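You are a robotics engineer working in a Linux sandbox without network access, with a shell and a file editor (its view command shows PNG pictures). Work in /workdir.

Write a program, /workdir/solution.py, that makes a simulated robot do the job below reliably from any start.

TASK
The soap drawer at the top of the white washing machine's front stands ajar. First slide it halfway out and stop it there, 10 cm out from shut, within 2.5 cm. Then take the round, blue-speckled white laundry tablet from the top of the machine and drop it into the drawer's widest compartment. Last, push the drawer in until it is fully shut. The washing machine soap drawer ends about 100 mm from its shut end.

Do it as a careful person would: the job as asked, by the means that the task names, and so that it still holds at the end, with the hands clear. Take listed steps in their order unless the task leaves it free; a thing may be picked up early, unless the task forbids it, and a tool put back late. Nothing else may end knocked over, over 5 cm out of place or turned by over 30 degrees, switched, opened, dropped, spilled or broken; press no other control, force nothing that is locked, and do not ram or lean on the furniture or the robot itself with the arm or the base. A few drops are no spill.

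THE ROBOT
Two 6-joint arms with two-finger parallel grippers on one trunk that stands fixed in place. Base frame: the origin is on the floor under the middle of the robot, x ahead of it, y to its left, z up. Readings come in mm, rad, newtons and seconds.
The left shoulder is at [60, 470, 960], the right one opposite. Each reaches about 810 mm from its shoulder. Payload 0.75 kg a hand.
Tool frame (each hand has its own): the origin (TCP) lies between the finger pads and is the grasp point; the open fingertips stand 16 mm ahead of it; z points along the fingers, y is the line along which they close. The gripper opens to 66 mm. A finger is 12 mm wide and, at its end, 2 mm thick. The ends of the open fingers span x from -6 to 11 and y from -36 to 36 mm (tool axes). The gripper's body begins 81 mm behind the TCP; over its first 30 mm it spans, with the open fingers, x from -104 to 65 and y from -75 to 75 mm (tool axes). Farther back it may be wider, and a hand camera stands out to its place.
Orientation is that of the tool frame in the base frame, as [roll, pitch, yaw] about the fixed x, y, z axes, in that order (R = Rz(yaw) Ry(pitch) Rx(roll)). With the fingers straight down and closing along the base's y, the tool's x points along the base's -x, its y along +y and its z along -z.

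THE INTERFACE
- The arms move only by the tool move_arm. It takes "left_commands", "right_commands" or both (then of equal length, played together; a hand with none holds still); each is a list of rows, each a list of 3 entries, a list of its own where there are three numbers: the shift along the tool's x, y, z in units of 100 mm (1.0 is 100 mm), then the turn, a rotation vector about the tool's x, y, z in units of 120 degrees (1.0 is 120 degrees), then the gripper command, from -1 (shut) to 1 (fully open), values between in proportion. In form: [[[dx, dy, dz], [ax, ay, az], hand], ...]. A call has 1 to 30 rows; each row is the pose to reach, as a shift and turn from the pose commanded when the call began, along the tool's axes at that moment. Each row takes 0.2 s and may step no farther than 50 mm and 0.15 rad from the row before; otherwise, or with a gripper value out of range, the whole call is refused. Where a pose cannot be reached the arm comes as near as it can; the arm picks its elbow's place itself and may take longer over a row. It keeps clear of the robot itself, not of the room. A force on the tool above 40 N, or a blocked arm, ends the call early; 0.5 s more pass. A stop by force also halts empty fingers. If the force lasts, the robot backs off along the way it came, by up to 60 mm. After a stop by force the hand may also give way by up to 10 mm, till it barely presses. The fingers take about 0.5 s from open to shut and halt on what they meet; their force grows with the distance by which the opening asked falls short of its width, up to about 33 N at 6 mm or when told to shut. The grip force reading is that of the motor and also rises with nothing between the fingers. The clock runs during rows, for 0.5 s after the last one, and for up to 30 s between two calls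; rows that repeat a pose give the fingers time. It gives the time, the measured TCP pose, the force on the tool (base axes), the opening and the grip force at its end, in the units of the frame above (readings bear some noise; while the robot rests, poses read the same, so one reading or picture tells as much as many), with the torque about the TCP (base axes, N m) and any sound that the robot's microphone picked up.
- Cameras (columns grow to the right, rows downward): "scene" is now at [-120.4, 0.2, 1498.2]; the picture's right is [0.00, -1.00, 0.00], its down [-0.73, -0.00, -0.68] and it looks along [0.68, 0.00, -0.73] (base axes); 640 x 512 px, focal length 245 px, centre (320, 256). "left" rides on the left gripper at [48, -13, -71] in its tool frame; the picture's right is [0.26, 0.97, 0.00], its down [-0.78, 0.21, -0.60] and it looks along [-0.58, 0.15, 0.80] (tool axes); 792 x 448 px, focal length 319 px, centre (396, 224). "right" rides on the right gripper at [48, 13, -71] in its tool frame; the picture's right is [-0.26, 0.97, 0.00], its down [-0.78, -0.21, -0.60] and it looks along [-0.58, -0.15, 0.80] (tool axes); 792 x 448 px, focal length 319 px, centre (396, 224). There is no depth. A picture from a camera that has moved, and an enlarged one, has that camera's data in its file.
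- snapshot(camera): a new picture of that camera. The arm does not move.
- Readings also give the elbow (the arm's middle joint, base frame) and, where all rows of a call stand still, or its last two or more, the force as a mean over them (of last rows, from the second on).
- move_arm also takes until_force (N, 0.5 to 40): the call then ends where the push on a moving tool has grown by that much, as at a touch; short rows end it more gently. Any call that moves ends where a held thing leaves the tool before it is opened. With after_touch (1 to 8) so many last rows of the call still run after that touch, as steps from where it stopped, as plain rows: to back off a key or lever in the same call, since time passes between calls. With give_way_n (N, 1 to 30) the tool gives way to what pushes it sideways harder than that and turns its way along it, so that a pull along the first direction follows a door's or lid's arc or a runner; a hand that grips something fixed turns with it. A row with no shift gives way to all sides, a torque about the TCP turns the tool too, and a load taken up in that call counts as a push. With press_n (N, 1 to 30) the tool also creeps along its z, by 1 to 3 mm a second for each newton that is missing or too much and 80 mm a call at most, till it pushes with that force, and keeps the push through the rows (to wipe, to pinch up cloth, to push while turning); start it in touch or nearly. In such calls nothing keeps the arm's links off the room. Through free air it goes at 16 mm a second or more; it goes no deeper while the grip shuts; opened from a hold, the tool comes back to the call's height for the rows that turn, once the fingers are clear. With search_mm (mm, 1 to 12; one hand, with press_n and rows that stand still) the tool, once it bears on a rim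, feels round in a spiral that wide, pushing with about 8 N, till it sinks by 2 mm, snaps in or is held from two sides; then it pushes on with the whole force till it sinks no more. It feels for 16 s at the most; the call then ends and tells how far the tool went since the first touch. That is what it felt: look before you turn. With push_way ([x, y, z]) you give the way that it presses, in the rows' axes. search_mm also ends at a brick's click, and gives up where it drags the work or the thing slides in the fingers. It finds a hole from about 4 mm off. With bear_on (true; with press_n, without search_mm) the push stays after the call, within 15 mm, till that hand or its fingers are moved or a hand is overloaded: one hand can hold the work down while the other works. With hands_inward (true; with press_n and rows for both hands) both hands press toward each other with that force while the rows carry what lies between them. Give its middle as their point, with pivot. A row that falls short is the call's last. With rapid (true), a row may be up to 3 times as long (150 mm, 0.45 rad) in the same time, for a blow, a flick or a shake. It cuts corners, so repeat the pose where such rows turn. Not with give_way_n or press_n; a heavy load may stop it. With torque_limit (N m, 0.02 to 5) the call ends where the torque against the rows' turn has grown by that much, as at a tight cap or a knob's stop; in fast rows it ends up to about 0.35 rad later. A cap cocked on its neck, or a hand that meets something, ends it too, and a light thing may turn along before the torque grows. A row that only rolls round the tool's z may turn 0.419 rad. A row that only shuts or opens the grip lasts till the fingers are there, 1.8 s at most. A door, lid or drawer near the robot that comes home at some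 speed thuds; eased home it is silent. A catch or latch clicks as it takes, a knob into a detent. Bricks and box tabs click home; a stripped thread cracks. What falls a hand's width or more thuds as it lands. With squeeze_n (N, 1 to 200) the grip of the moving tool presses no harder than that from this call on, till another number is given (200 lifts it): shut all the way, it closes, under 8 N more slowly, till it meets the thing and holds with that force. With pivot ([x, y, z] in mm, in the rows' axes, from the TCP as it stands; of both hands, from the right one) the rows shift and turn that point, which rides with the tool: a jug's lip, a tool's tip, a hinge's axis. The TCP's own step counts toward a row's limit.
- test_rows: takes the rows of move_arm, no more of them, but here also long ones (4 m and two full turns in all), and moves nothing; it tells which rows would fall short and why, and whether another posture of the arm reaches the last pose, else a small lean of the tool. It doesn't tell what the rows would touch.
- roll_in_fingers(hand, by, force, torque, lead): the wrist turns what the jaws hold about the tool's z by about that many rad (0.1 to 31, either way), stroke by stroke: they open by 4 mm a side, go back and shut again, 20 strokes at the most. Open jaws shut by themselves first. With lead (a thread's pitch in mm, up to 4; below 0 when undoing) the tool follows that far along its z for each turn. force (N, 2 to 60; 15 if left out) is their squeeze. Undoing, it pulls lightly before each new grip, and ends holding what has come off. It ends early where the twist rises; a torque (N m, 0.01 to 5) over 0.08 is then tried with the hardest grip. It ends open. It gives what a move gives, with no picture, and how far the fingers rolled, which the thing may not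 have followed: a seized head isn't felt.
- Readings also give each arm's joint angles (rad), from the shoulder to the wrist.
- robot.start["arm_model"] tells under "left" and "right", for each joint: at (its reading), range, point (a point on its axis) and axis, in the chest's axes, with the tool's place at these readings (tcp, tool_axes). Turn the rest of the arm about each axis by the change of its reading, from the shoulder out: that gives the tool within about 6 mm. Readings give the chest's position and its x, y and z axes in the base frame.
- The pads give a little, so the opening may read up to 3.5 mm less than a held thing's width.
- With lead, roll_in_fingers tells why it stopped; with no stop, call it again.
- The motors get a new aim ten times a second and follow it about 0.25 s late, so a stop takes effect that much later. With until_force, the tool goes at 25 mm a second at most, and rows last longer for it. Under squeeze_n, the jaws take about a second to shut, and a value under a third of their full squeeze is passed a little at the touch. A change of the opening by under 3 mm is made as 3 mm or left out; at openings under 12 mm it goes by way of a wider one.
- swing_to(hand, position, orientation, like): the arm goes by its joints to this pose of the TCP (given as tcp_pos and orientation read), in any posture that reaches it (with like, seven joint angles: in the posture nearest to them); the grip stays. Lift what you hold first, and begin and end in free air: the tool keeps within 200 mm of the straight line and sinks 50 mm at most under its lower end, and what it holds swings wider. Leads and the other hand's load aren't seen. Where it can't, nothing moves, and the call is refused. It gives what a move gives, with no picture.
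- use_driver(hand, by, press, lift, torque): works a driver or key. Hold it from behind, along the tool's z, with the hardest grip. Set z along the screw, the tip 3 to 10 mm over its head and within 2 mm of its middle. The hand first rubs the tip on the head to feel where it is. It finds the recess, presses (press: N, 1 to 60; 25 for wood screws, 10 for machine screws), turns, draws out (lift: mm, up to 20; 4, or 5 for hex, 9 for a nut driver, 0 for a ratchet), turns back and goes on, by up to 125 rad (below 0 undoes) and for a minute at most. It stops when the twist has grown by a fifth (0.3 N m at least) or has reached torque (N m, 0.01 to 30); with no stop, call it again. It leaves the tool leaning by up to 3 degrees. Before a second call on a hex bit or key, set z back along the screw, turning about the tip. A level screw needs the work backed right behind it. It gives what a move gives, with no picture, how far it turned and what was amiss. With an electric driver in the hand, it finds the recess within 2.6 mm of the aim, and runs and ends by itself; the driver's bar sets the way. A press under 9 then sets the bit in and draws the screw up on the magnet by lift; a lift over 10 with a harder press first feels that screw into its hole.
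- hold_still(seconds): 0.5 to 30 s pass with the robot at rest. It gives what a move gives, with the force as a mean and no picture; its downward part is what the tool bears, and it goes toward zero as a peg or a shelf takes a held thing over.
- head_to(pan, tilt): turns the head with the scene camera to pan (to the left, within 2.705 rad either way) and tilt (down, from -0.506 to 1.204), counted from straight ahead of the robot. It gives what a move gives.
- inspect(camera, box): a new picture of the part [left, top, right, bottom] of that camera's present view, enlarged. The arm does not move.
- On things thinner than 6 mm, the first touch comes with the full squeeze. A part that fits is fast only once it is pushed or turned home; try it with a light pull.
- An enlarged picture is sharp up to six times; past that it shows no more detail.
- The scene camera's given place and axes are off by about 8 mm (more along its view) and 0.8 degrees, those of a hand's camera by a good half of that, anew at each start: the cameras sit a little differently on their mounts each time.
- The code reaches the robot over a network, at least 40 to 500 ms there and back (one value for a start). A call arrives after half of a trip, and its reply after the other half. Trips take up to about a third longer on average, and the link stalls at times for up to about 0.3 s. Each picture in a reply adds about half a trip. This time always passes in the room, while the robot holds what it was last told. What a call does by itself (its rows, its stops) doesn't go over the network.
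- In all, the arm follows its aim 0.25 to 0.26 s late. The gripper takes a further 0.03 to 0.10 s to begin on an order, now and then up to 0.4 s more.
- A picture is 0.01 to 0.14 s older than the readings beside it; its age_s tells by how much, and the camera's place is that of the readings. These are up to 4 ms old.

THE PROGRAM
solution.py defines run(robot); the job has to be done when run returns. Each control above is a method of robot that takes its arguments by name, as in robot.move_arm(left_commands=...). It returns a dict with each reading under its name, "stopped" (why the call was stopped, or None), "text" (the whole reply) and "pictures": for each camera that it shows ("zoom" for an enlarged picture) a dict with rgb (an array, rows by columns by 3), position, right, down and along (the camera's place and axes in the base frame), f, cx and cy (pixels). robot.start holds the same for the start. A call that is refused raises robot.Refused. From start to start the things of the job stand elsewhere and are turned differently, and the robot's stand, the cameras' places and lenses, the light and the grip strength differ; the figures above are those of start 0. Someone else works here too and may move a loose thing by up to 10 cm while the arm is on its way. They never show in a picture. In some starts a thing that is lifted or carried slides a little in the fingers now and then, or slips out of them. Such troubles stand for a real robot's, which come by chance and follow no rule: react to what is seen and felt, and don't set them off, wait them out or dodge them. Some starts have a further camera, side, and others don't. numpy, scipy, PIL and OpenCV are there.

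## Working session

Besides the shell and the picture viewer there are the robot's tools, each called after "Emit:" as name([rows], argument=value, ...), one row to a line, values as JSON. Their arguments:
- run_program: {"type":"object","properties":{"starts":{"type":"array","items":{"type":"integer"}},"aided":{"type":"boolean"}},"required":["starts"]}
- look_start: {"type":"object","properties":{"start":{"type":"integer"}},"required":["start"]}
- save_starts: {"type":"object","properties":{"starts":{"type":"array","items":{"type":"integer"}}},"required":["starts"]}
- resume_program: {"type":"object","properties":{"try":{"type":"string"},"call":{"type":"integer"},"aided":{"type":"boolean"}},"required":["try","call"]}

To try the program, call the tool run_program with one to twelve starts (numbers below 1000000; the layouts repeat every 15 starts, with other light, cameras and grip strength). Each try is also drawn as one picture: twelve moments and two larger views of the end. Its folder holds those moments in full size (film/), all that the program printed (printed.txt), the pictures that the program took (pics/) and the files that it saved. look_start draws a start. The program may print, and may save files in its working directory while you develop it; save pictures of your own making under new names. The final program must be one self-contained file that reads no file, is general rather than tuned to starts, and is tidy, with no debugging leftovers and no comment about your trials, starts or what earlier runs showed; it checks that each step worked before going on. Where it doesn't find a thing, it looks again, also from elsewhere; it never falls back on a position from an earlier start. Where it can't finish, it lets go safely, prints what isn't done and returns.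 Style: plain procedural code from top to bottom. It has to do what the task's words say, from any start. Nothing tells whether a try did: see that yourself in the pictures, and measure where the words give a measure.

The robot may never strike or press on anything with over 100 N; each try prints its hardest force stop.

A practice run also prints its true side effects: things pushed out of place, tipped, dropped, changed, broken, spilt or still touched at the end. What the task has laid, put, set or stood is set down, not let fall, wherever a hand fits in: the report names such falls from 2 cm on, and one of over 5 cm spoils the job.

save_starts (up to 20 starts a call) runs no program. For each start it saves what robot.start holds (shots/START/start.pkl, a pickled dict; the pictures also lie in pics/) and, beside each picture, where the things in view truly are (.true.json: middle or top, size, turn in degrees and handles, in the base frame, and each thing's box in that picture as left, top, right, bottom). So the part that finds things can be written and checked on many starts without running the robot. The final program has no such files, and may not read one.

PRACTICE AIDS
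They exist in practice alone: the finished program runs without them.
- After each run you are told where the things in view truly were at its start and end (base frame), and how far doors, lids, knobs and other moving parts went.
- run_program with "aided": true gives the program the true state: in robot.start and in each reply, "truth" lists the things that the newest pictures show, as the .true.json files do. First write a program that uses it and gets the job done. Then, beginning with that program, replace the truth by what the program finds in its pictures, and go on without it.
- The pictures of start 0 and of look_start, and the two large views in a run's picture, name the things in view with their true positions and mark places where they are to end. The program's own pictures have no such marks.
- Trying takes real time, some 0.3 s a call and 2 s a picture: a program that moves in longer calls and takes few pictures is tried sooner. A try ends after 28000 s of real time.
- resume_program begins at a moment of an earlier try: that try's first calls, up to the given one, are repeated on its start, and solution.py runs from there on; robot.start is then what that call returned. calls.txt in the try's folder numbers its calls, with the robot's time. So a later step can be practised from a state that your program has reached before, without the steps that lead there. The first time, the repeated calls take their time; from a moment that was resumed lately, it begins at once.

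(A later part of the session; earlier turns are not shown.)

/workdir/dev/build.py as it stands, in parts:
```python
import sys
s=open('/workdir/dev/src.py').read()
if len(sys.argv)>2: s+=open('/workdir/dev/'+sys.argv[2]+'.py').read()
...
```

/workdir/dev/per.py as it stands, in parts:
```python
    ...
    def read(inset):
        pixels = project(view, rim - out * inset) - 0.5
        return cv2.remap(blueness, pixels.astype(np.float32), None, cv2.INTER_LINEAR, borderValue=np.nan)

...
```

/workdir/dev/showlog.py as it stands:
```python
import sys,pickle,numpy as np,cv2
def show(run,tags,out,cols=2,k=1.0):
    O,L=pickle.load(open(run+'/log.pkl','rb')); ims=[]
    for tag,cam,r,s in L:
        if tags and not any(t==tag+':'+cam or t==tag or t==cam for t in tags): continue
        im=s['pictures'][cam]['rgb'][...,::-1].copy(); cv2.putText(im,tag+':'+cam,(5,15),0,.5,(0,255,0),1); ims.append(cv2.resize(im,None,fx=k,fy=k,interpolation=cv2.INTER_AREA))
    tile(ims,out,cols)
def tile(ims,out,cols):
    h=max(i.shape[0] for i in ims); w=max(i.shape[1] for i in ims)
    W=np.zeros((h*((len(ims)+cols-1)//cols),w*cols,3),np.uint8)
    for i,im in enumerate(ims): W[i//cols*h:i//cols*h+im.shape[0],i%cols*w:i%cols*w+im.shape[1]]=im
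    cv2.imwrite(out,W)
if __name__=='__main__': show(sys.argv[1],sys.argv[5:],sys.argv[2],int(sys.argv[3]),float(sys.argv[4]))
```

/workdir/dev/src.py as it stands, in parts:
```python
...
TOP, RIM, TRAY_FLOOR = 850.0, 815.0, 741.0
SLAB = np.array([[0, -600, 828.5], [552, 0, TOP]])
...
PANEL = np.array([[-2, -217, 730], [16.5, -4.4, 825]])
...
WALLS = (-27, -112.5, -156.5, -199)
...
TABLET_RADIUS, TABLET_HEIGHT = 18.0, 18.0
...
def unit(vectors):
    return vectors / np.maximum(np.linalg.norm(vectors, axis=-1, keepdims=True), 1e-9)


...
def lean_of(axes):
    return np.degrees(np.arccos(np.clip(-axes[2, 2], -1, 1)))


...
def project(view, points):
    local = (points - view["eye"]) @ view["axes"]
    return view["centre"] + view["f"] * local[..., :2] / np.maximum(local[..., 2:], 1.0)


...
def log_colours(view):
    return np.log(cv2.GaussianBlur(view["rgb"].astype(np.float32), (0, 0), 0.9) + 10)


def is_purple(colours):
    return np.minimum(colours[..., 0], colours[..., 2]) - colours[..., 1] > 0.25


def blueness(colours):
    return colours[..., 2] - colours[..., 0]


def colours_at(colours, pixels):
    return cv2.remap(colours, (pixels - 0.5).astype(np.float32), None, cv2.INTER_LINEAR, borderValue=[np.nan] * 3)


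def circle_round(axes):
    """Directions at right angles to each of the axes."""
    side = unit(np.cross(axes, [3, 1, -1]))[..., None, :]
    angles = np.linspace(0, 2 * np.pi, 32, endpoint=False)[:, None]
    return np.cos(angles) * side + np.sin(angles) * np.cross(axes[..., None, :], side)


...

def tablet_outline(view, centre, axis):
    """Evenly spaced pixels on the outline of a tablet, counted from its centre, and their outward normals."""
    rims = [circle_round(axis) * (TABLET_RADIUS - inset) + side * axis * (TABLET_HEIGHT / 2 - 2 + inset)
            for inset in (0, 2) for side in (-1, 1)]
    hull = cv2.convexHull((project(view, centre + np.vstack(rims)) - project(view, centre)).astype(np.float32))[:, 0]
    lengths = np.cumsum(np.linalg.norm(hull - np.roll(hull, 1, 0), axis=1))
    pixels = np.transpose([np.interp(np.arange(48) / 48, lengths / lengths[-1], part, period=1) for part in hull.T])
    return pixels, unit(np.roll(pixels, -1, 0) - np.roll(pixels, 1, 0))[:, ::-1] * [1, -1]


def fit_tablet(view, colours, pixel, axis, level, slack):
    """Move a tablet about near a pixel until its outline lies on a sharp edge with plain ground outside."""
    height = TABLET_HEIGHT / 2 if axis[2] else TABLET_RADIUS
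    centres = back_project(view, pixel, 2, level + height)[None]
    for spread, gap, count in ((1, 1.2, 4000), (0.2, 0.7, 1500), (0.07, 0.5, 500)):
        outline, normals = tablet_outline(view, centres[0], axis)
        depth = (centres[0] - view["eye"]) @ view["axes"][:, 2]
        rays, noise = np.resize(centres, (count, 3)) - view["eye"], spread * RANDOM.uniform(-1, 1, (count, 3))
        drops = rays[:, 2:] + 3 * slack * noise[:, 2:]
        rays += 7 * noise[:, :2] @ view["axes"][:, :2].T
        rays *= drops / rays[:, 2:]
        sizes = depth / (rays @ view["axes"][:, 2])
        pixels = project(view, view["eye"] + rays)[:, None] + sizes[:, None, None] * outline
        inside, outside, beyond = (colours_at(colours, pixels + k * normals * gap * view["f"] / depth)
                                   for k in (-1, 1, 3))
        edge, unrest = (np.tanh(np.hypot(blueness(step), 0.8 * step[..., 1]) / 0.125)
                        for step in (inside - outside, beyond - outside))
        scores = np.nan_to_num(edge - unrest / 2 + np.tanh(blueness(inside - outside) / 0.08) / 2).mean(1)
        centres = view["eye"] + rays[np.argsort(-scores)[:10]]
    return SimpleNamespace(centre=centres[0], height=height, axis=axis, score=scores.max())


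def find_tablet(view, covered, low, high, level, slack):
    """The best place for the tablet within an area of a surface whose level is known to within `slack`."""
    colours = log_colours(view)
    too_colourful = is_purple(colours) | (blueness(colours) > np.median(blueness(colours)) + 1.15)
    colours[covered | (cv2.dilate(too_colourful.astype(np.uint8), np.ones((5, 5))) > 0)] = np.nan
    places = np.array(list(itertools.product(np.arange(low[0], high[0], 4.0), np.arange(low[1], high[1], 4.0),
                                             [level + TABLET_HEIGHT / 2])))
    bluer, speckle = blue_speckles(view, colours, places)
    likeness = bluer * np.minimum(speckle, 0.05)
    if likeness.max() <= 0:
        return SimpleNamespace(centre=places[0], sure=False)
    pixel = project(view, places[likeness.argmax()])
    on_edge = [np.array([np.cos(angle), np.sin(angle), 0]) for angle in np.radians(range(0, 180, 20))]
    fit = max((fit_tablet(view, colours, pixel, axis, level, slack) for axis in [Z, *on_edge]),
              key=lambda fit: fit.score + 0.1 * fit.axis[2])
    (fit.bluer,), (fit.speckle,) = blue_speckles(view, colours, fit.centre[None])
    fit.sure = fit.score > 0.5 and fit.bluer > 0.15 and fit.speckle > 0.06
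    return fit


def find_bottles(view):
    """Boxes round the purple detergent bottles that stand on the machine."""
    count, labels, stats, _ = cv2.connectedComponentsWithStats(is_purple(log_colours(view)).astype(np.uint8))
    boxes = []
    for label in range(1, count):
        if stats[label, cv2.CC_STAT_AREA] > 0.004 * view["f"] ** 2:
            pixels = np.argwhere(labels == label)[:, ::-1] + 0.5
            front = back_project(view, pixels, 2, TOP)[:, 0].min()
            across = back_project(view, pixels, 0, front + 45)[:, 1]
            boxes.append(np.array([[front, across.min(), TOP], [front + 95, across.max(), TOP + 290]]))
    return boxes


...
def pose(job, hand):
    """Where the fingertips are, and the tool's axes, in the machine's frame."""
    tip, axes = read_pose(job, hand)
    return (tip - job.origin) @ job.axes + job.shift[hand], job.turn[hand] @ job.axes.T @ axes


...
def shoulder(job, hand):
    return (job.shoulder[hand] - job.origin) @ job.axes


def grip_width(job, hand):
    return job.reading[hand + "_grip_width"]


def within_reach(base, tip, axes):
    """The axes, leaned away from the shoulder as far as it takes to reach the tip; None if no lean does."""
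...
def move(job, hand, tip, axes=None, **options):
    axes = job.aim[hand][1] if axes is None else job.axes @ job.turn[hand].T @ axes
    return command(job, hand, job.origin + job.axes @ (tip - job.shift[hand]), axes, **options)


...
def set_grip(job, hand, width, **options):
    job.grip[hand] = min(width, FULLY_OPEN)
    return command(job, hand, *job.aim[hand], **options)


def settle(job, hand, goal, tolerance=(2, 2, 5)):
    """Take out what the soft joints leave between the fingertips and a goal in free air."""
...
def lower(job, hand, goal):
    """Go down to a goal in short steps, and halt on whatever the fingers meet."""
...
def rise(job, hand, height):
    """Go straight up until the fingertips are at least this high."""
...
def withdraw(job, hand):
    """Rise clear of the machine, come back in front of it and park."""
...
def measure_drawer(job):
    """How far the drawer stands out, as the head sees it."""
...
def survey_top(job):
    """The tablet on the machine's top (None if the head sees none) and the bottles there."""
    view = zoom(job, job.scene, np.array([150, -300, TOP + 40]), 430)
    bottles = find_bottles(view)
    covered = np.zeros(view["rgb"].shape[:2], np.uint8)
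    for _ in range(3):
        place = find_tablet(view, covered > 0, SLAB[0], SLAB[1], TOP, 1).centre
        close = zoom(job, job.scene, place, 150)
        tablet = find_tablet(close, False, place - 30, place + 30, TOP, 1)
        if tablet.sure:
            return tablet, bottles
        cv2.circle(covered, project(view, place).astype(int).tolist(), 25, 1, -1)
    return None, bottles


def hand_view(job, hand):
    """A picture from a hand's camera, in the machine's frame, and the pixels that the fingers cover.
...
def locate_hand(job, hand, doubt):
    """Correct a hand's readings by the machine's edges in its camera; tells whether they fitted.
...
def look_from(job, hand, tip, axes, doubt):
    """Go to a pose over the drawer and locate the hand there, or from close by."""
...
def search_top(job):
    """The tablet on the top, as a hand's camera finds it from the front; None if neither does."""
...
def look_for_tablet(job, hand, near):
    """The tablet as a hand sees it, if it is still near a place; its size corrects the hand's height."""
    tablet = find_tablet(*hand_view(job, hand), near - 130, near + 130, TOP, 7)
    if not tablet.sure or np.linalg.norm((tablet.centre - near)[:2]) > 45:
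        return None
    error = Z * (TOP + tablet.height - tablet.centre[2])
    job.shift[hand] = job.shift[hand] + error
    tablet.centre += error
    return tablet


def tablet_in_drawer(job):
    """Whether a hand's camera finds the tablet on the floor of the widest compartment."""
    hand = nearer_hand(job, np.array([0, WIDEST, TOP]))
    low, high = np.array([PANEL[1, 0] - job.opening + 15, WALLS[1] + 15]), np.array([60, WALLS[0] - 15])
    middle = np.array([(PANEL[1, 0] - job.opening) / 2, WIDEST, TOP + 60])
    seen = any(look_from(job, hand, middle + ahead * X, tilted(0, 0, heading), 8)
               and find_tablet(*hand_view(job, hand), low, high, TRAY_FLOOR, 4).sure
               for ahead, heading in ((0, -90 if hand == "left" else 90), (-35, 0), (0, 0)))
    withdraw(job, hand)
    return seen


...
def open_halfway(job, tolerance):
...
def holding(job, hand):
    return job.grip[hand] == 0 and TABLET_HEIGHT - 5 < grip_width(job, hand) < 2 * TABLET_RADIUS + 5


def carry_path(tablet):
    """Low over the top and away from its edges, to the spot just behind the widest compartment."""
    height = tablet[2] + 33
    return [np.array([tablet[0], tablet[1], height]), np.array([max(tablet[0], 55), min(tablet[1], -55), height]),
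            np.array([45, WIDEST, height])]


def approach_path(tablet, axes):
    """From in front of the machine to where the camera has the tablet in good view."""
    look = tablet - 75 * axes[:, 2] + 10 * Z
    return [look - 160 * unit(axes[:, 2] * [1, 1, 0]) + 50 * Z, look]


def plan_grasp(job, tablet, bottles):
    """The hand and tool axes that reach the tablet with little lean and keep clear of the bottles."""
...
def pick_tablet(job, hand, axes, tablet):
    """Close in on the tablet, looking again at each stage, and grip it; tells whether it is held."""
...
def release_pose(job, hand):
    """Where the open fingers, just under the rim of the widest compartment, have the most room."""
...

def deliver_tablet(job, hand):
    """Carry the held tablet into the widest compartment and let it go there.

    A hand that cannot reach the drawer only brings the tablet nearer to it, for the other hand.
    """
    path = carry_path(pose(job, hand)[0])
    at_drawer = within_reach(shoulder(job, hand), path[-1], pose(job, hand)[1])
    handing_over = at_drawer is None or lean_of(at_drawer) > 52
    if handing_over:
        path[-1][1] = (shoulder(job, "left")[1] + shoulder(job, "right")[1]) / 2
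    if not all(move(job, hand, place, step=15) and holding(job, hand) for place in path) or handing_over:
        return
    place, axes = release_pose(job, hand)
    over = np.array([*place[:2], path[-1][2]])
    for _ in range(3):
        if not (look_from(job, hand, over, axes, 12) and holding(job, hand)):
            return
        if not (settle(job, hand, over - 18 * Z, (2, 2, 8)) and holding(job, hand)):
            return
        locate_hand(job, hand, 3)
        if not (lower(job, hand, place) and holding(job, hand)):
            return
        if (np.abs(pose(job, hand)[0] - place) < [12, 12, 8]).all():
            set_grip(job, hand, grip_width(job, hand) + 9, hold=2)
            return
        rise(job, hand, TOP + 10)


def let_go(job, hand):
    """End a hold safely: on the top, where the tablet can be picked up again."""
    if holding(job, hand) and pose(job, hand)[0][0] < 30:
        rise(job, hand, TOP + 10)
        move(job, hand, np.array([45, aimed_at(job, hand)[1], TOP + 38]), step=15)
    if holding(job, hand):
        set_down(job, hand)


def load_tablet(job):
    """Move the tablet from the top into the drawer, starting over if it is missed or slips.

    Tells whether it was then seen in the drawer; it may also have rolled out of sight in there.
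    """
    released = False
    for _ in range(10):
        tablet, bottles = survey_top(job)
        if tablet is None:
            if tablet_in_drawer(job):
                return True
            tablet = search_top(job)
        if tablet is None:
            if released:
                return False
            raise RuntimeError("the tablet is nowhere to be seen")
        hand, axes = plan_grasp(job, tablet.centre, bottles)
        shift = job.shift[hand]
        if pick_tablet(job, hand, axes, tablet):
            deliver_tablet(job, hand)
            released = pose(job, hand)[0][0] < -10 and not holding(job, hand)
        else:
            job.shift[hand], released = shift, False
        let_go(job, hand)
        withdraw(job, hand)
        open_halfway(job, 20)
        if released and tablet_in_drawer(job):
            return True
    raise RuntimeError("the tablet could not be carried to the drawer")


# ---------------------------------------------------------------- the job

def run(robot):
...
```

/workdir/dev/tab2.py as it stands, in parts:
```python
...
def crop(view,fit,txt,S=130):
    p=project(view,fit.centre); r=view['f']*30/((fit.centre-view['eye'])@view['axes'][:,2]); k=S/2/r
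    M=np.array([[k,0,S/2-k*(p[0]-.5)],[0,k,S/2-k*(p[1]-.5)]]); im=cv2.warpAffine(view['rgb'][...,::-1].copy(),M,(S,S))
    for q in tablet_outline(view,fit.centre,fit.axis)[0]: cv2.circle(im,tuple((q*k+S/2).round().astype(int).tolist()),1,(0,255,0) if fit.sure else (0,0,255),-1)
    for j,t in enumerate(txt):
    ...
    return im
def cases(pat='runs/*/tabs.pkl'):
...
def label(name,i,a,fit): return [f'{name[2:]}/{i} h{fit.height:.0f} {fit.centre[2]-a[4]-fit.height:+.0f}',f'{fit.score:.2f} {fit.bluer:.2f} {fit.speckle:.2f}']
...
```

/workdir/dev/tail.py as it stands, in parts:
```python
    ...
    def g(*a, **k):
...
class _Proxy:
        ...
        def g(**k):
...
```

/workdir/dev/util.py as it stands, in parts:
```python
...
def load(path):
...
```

View /tmp/a.png

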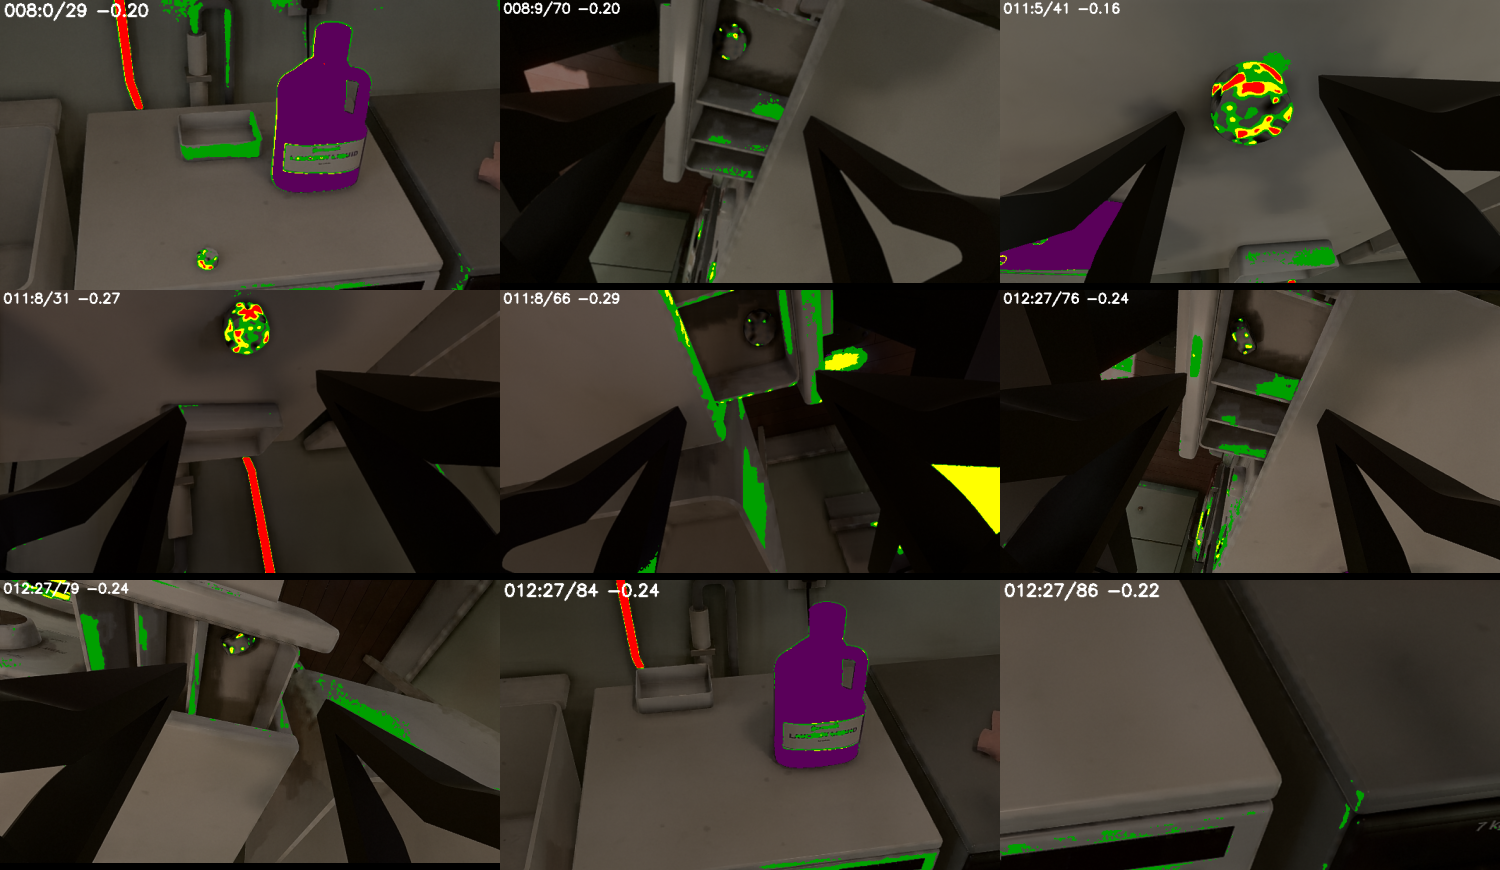

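```bash
cd /workdir && python - <<'E'
s=open('dev/src.py').read()
def between(a,b,new):
    global s
    i=s.index(a); j=s.index(b,i); s=s[:i]+new+s[j:]
between('def circle_round(','def tablet_outline(','''def circle_round(axis):
    side = unit(np.cross(axis, [3, 1, -1]))
    angles = np.linspace(0, 2 * np.pi, 32, endpoint=False)[:, None]
    return np.cos(angles) * side + np.sin(angles) * np.cross(axis, side)


def speckle_density(colours):
    """For a picture with one pixel to the millimetre: how thickly small blue spots lie round each pixel."""
    red, green, blue = np.exp(colours).transpose(2, 0, 1)
    excess = (blue - red * np.exp(np.median(np.nan_to_num(blueness(colours), nan=-0.2)))) / (green + 30)
    xx, yy, xy = (cv2.Sobel(cv2.GaussianBlur(excess, (9, 9), 1.5), cv2.CV_32F, *order) / 4
                  for order in ((2, 0), (0, 2), (1, 1)))
    spots = np.nan_to_num(-(xx + yy) / 2 - np.hypot((xx - yy) / 2, xy))
    return cv2.GaussianBlur(np.clip(spots * 1000 - 1, 0, 6), (0, 0), 11, borderType=cv2.BORDER_CONSTANT)


''')
between('''    places = np.array(list(itertools.product(np.arange(low[0]''','def find_bottles(','''    x, y = np.meshgrid(*np.array([np.arange(low[k], high[k]) for k in (0, 1)], object))
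    places = np.dstack([x, y, np.full(x.shape, level + TABLET_HEIGHT * 0.7)]).astype(float)
    density = speckle_density(colours_at(colours, project(view, places)))
    place = places.reshape(-1, 3)[density.argmax()]
    if density.max() < 0.01:
        return SimpleNamespace(centre=place, sure=False)
    on_edge = [np.array([np.cos(angle), np.sin(angle), 0]) for angle in np.radians(range(0, 180, 20))]
    fit = max((fit_tablet(view, colours, project(view, place), axis, level, slack) for axis in [Z, *on_edge]),
              key=lambda fit: fit.score + 0.1 * fit.axis[2])
    fit.speckle, fit.bluer = density.max(), np.linalg.norm(project(view, place) - project(view, fit.centre)) / view['f'] * np.linalg.norm(place - view['eye'])
    fit.sure = fit.score > 0.5
    return fit


''')
s=s.replace("np.meshgrid(*np.array([np.arange(low[k], high[k]) for k in (0, 1)], object))","np.meshgrid(np.arange(low[0], high[0]), np.arange(low[1], high[1]))").replace("level + TABLET_HEIGHT * 0.7)]).astype(float)","level + TABLET_HEIGHT * 0.7)])")
s=s.replace("(1, 1.2, 4000), (0.2, 0.7, 1500), (0.07, 0.5, 500)","(1, 1.2, 6000), (0.17, 0.7, 1500), (0.06, 0.5, 500)").replace("rays += 7 * noise","rays += 10 * noise")
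open('dev/src.py','w').write(s)
E
cat > dev/tab6.py <<'E'
from tab2 import *
R=[]
for k,(name,i,a,o) in enumerate(cases()):
    if k%2!=int(sys.argv[1]) or name=='011:5' and i>84 or name in('011:5','011:6') and a[5]==1 and i>40 or name=='012:27' and i>100: continue
    a=list(a)
    if a[4]==741: a[2]=a[2]-15; a[3]=a[3]+15
    fit=find_tablet(*a); R.append((name,i,a,o,fit))
pickle.dump(R,open(f'/tmp/r{sys.argv[1]}.pkl','wb'))
E
cat > dev/tab7.py <<'E'
from tab2 import *
R=sorted(pickle.load(open('/tmp/r0.pkl','rb'))+pickle.load(open('/tmp/r1.pkl','rb')),key=lambda r:getattr(r[4],'speckle',0))
print(len(R),'without spots',[(r[0],r[1]) for r in R if not hasattr(r[4],'speckle') and r[3].sure]); R=[r for r in R if hasattr(r[4],'speckle')]
print('offset',np.percentile([r[4].bluer for r in R if r[4].score>.7],[50,90,100]).round(1))
low=[r for r in R[36:] if r[4].score<.75 and not (r[2][5]==1 and r[2][3][0]>500)]
tile([crop(r[2][0],r[4],label(r[0],r[1],r[2],r[4])) for r in R[:36]+low[:24]],'/tmp/a.png',12)
E
export OMP_NUM_THREADS=1 OPENBLAS_NUM_THREADS=1; python dev/tab6.py 0 & python dev/tab6.py 1; wait; python dev/tab7.py
```

```text
183 without spots [('008:0', 66)]
offset [ 5.7 10.8 13.5]
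```

View /tmp/a.png

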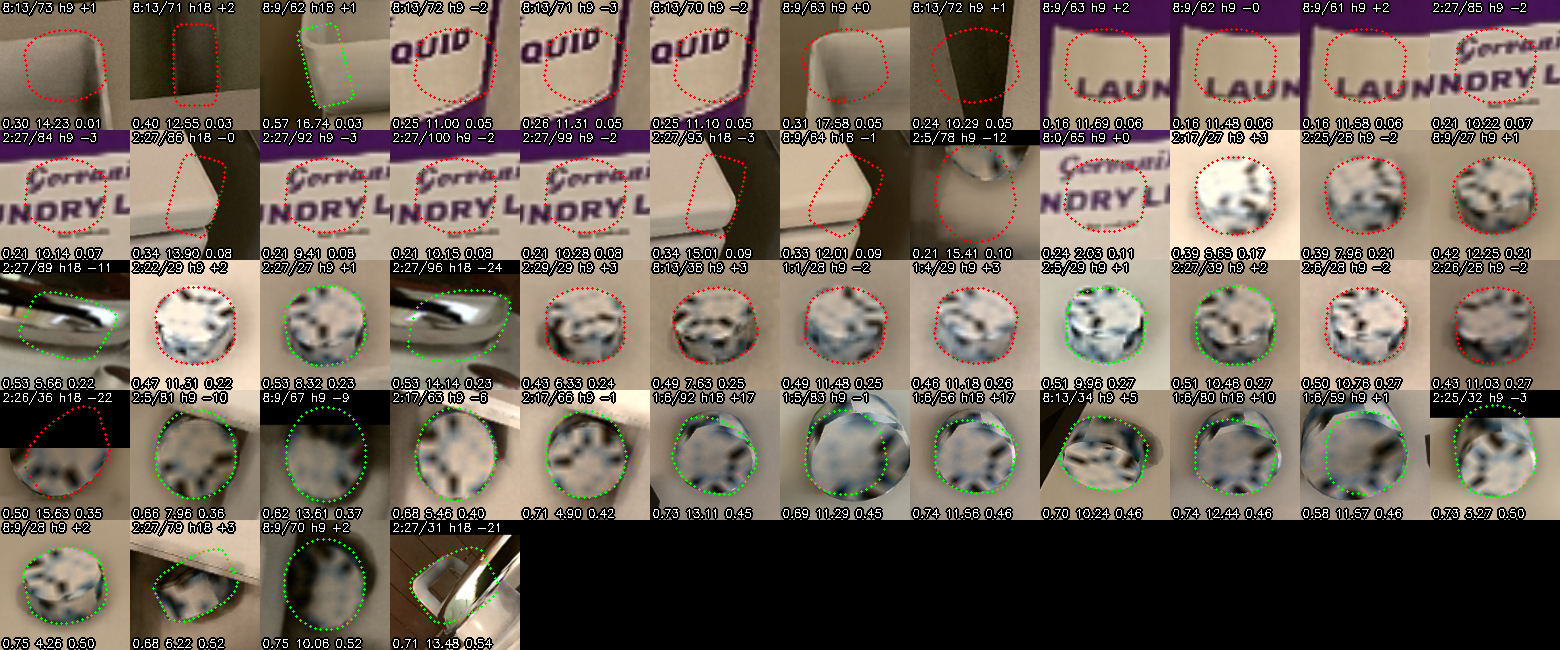

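```bash
cd /workdir && python - <<'E'
s=open('dev/src.py').read()
def rep(a,b):
    global s
    assert s.count(a)==1,(s.count(a),a)
    s=s.replace(a,b)
def between(a,b,new):
    global s
    i=s.index(a); j=s.index(b,i); s=s[:i]+new+s[j:]
between('def find_tablet(','def find_bottles(','''def find_tablet(view, covered, low, high, level, slack):
    """The best place for the tablet within an area of a surface whose level is known to within `slack`."""
    colours = log_colours(view)
    too_colourful = (is_purple(colours) | (blueness(colours) > np.median(blueness(colours)) + 1.15)).astype(np.uint8)
    colours[covered | (cv2.erode(cv2.dilate(too_colourful, np.ones((21, 21))), np.ones((17, 17))) > 0)] = np.nan
    x, y = np.meshgrid(np.arange(low[0], high[0]), np.arange(low[1], high[1]))
    places = np.dstack([x, y, np.full(x.shape, level + TABLET_HEIGHT / 2)])
    density = speckle_density(colours_at(colours, project(view, places)))
    place = places.reshape(-1, 3)[density.argmax()]
    if density.max() < 0.25:
        return SimpleNamespace(centre=place, sure=False)
    on_edge = [np.array([np.cos(angle), np.sin(angle), 0]) for angle in np.radians(range(0, 180, 20))]
    fit = max((fit_tablet(view, colours, project(view, place), axis, level, slack) for axis in [Z, *on_edge]),
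              key=lambda fit: fit.score + 0.1 * fit.axis[2])
    fit.speckle, fit.bluer = density.max(), np.linalg.norm(project(view, place) - project(view, fit.centre)) / view['f'] * np.linalg.norm(place - view['eye'])
    fit.sure = fit.score > 0.58
    return fit


''')
rep("(0, 0), 11, borderType","(0, 0), 12, borderType")
rep("(1, 1.2, 6000), (0.17, 0.7, 1500), (0.06, 0.5, 500)","(1, 1.2, 8000), (0.15, 0.7, 1500), (0.05, 0.5, 500)")
rep("rays += 10 * noise","rays += 12 * noise")
rep("find_tablet(close, False, place - 30, place + 30, TOP, 1)","find_tablet(close, False, place - 35, place + 35, TOP, 1)")
rep("""    tablet = find_tablet(*hand_view(job, hand), near - 130, near + 130, TOP, 7)
""","""    tablet = find_tablet(*hand_view(job, hand), np.maximum(near - 75, SLAB[0] - 25), near + 75, TOP, 7)
""")
rep("np.array([PANEL[1, 0] - job.opening + 15, WALLS[1] + 15]), np.array([60, WALLS[0] - 15])","np.array([PANEL[1, 0] - job.opening, WALLS[1]]), np.array([75, WALLS[0]])")
rep("""    look = tablet - 75 * axes[:, 2] + 10 * Z
""","""    look = tablet + axes @ [22, 0, -75] + 15 * Z
""")
between('def deliver_tablet(','def let_go(','''def deliver_tablet(job, hand):
    """Carry the held tablet into the widest compartment and let it go; tells whether it got there.

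    A hand that cannot reach the drawer only brings the tablet nearer to it, for the other hand.
    """
    path = carry_path(pose(job, hand)[0])
    at_drawer = within_reach(shoulder(job, hand), path[-1], pose(job, hand)[1])
    handing_over = at_drawer is None or lean_of(at_drawer) > 52
    if handing_over:
        path[-1][1] = (shoulder(job, "left")[1] + shoulder(job, "right")[1]) / 2
    if not all(move(job, hand, place, step=15) and holding(job, hand) for place in path) or handing_over:
        return False
    place, axes = release_pose(job, hand)
    over = np.array([*place[:2], path[-1][2]])
    for _ in range(3):
        if not (look_from(job, hand, over, axes, 12) and holding(job, hand)):
            return False
        if not (settle(job, hand, over - 18 * Z, (2, 2, 8)) and holding(job, hand)):
            return False
        locate_hand(job, hand, 3)
        if not (lower(job, hand, place) and holding(job, hand)):
            return False
        if (np.abs(pose(job, hand)[0] - place) < [12, 12, 8]).all():
            set_grip(job, hand, grip_width(job, hand) + 9, hold=2)
            return True
        rise(job, hand, TOP + 10)
    return False


''')
between('def load_tablet(','# ---------------------------------------------------------------- the job','''def load_tablet(job):
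    """Move the tablet from the top into the drawer, starting over if it is missed or slips.

    Tells whether it was then seen in the drawer; it may also have rolled out of sight in there.
    """
    slipped_over_drawer = False
    for _ in range(10):
        tablet, bottles = survey_top(job)
        if tablet is None:
            if tablet_in_drawer(job):
                return True
            tablet = search_top(job)
        if tablet is None:
            if slipped_over_drawer:
                return False
            raise RuntimeError("the tablet is nowhere to be seen")
        hand, axes = plan_grasp(job, tablet.centre, bottles)
        shift, delivered = job.shift[hand], False
        if pick_tablet(job, hand, axes, tablet):
            delivered = deliver_tablet(job, hand)
            slipped_over_drawer = pose(job, hand)[0][0] < -10 and not holding(job, hand)
        else:
            job.shift[hand] = shift
        let_go(job, hand)
        withdraw(job, hand)
        if delivered:
            measure_drawer(job)
            return tablet_in_drawer(job)
        open_halfway(job, 18)
    raise RuntimeError("the tablet could not be carried to the drawer")


''')
open('dev/src.py','w').write(s)
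E
export OMP_NUM_THREADS=1 OPENBLAS_NUM_THREADS=1; python dev/tab6.py 0 & python dev/tab6.py 1; wait; python - <<'E'
import sys; sys.path.insert(0,'dev')
from tab2 import *
R=pickle.load(open('/tmp/r0.pkl','rb'))+pickle.load(open('/tmp/r1.pkl','rb'))
wide=lambda r: r[2][5]==1 and r[2][3][0]>500
print('lost',[(r[0],r[1],round(float(getattr(r[4],'score',0)),2)) for r in R if r[3].sure and not r[4].sure and not wide(r)])
print('gained',[(r[0],r[1],round(float(r[4].score),2)) for r in R if not r[3].sure and r[4].sure and not wide(r)])
print('wide moved',[(r[0],r[1]) for r in R if wide(r) and r[1]<45 and np.linalg.norm(r[3].centre-r[4].centre)>15])
G=[r[4] for r in R if r[4].sure and not wide(r)]
print('offset',np.percentile([g.bluer for g in G],[50,90,100]).round(1),'dens',np.percentile([g.speckle for g in G],[0,5,50]).round(2),'score',np.percentile([g.score for g in G],[0,5,50]).round(2), 'standing',[(r[0],r[1]) for r in R if r[4].sure and r[4].height>9])
print('head close',sorted(round(float(r[4].speckle),2) for r in R if r[4].sure and r[2][5]==1 and not wide(r))[:6])
E
```

```text
lost [('012:27', 93, 0.0), ('012:27', 86, 0.0)]
gained [('008:9', 67, 0.62), ('012:22', 66, 0.82), ('012:27', 79, 0.68), ('012:5', 81, 0.66), ('012:17', 63, 0.68), ('012:27', 76, 0.85), ('012:27', 82, 0.88)]
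wide moved [('008:0', 29), ('012:26', 28), ('012:6', 28), ('008:9', 27)]
offset [ 5.3 10.1 13.4] dens [0.32 0.39 0.47] score [0.62 0.71 0.92] standing [('011:5', 52), ('011:6', 56), ('011:6', 90), ('012:27', 31), ('012:27', 79), ('011:6', 59), ('011:6', 92), ('012:27', 76), ('012:27', 82)]
head close [0.46, 0.47, 0.47, 0.47, 0.47, 0.48]
```

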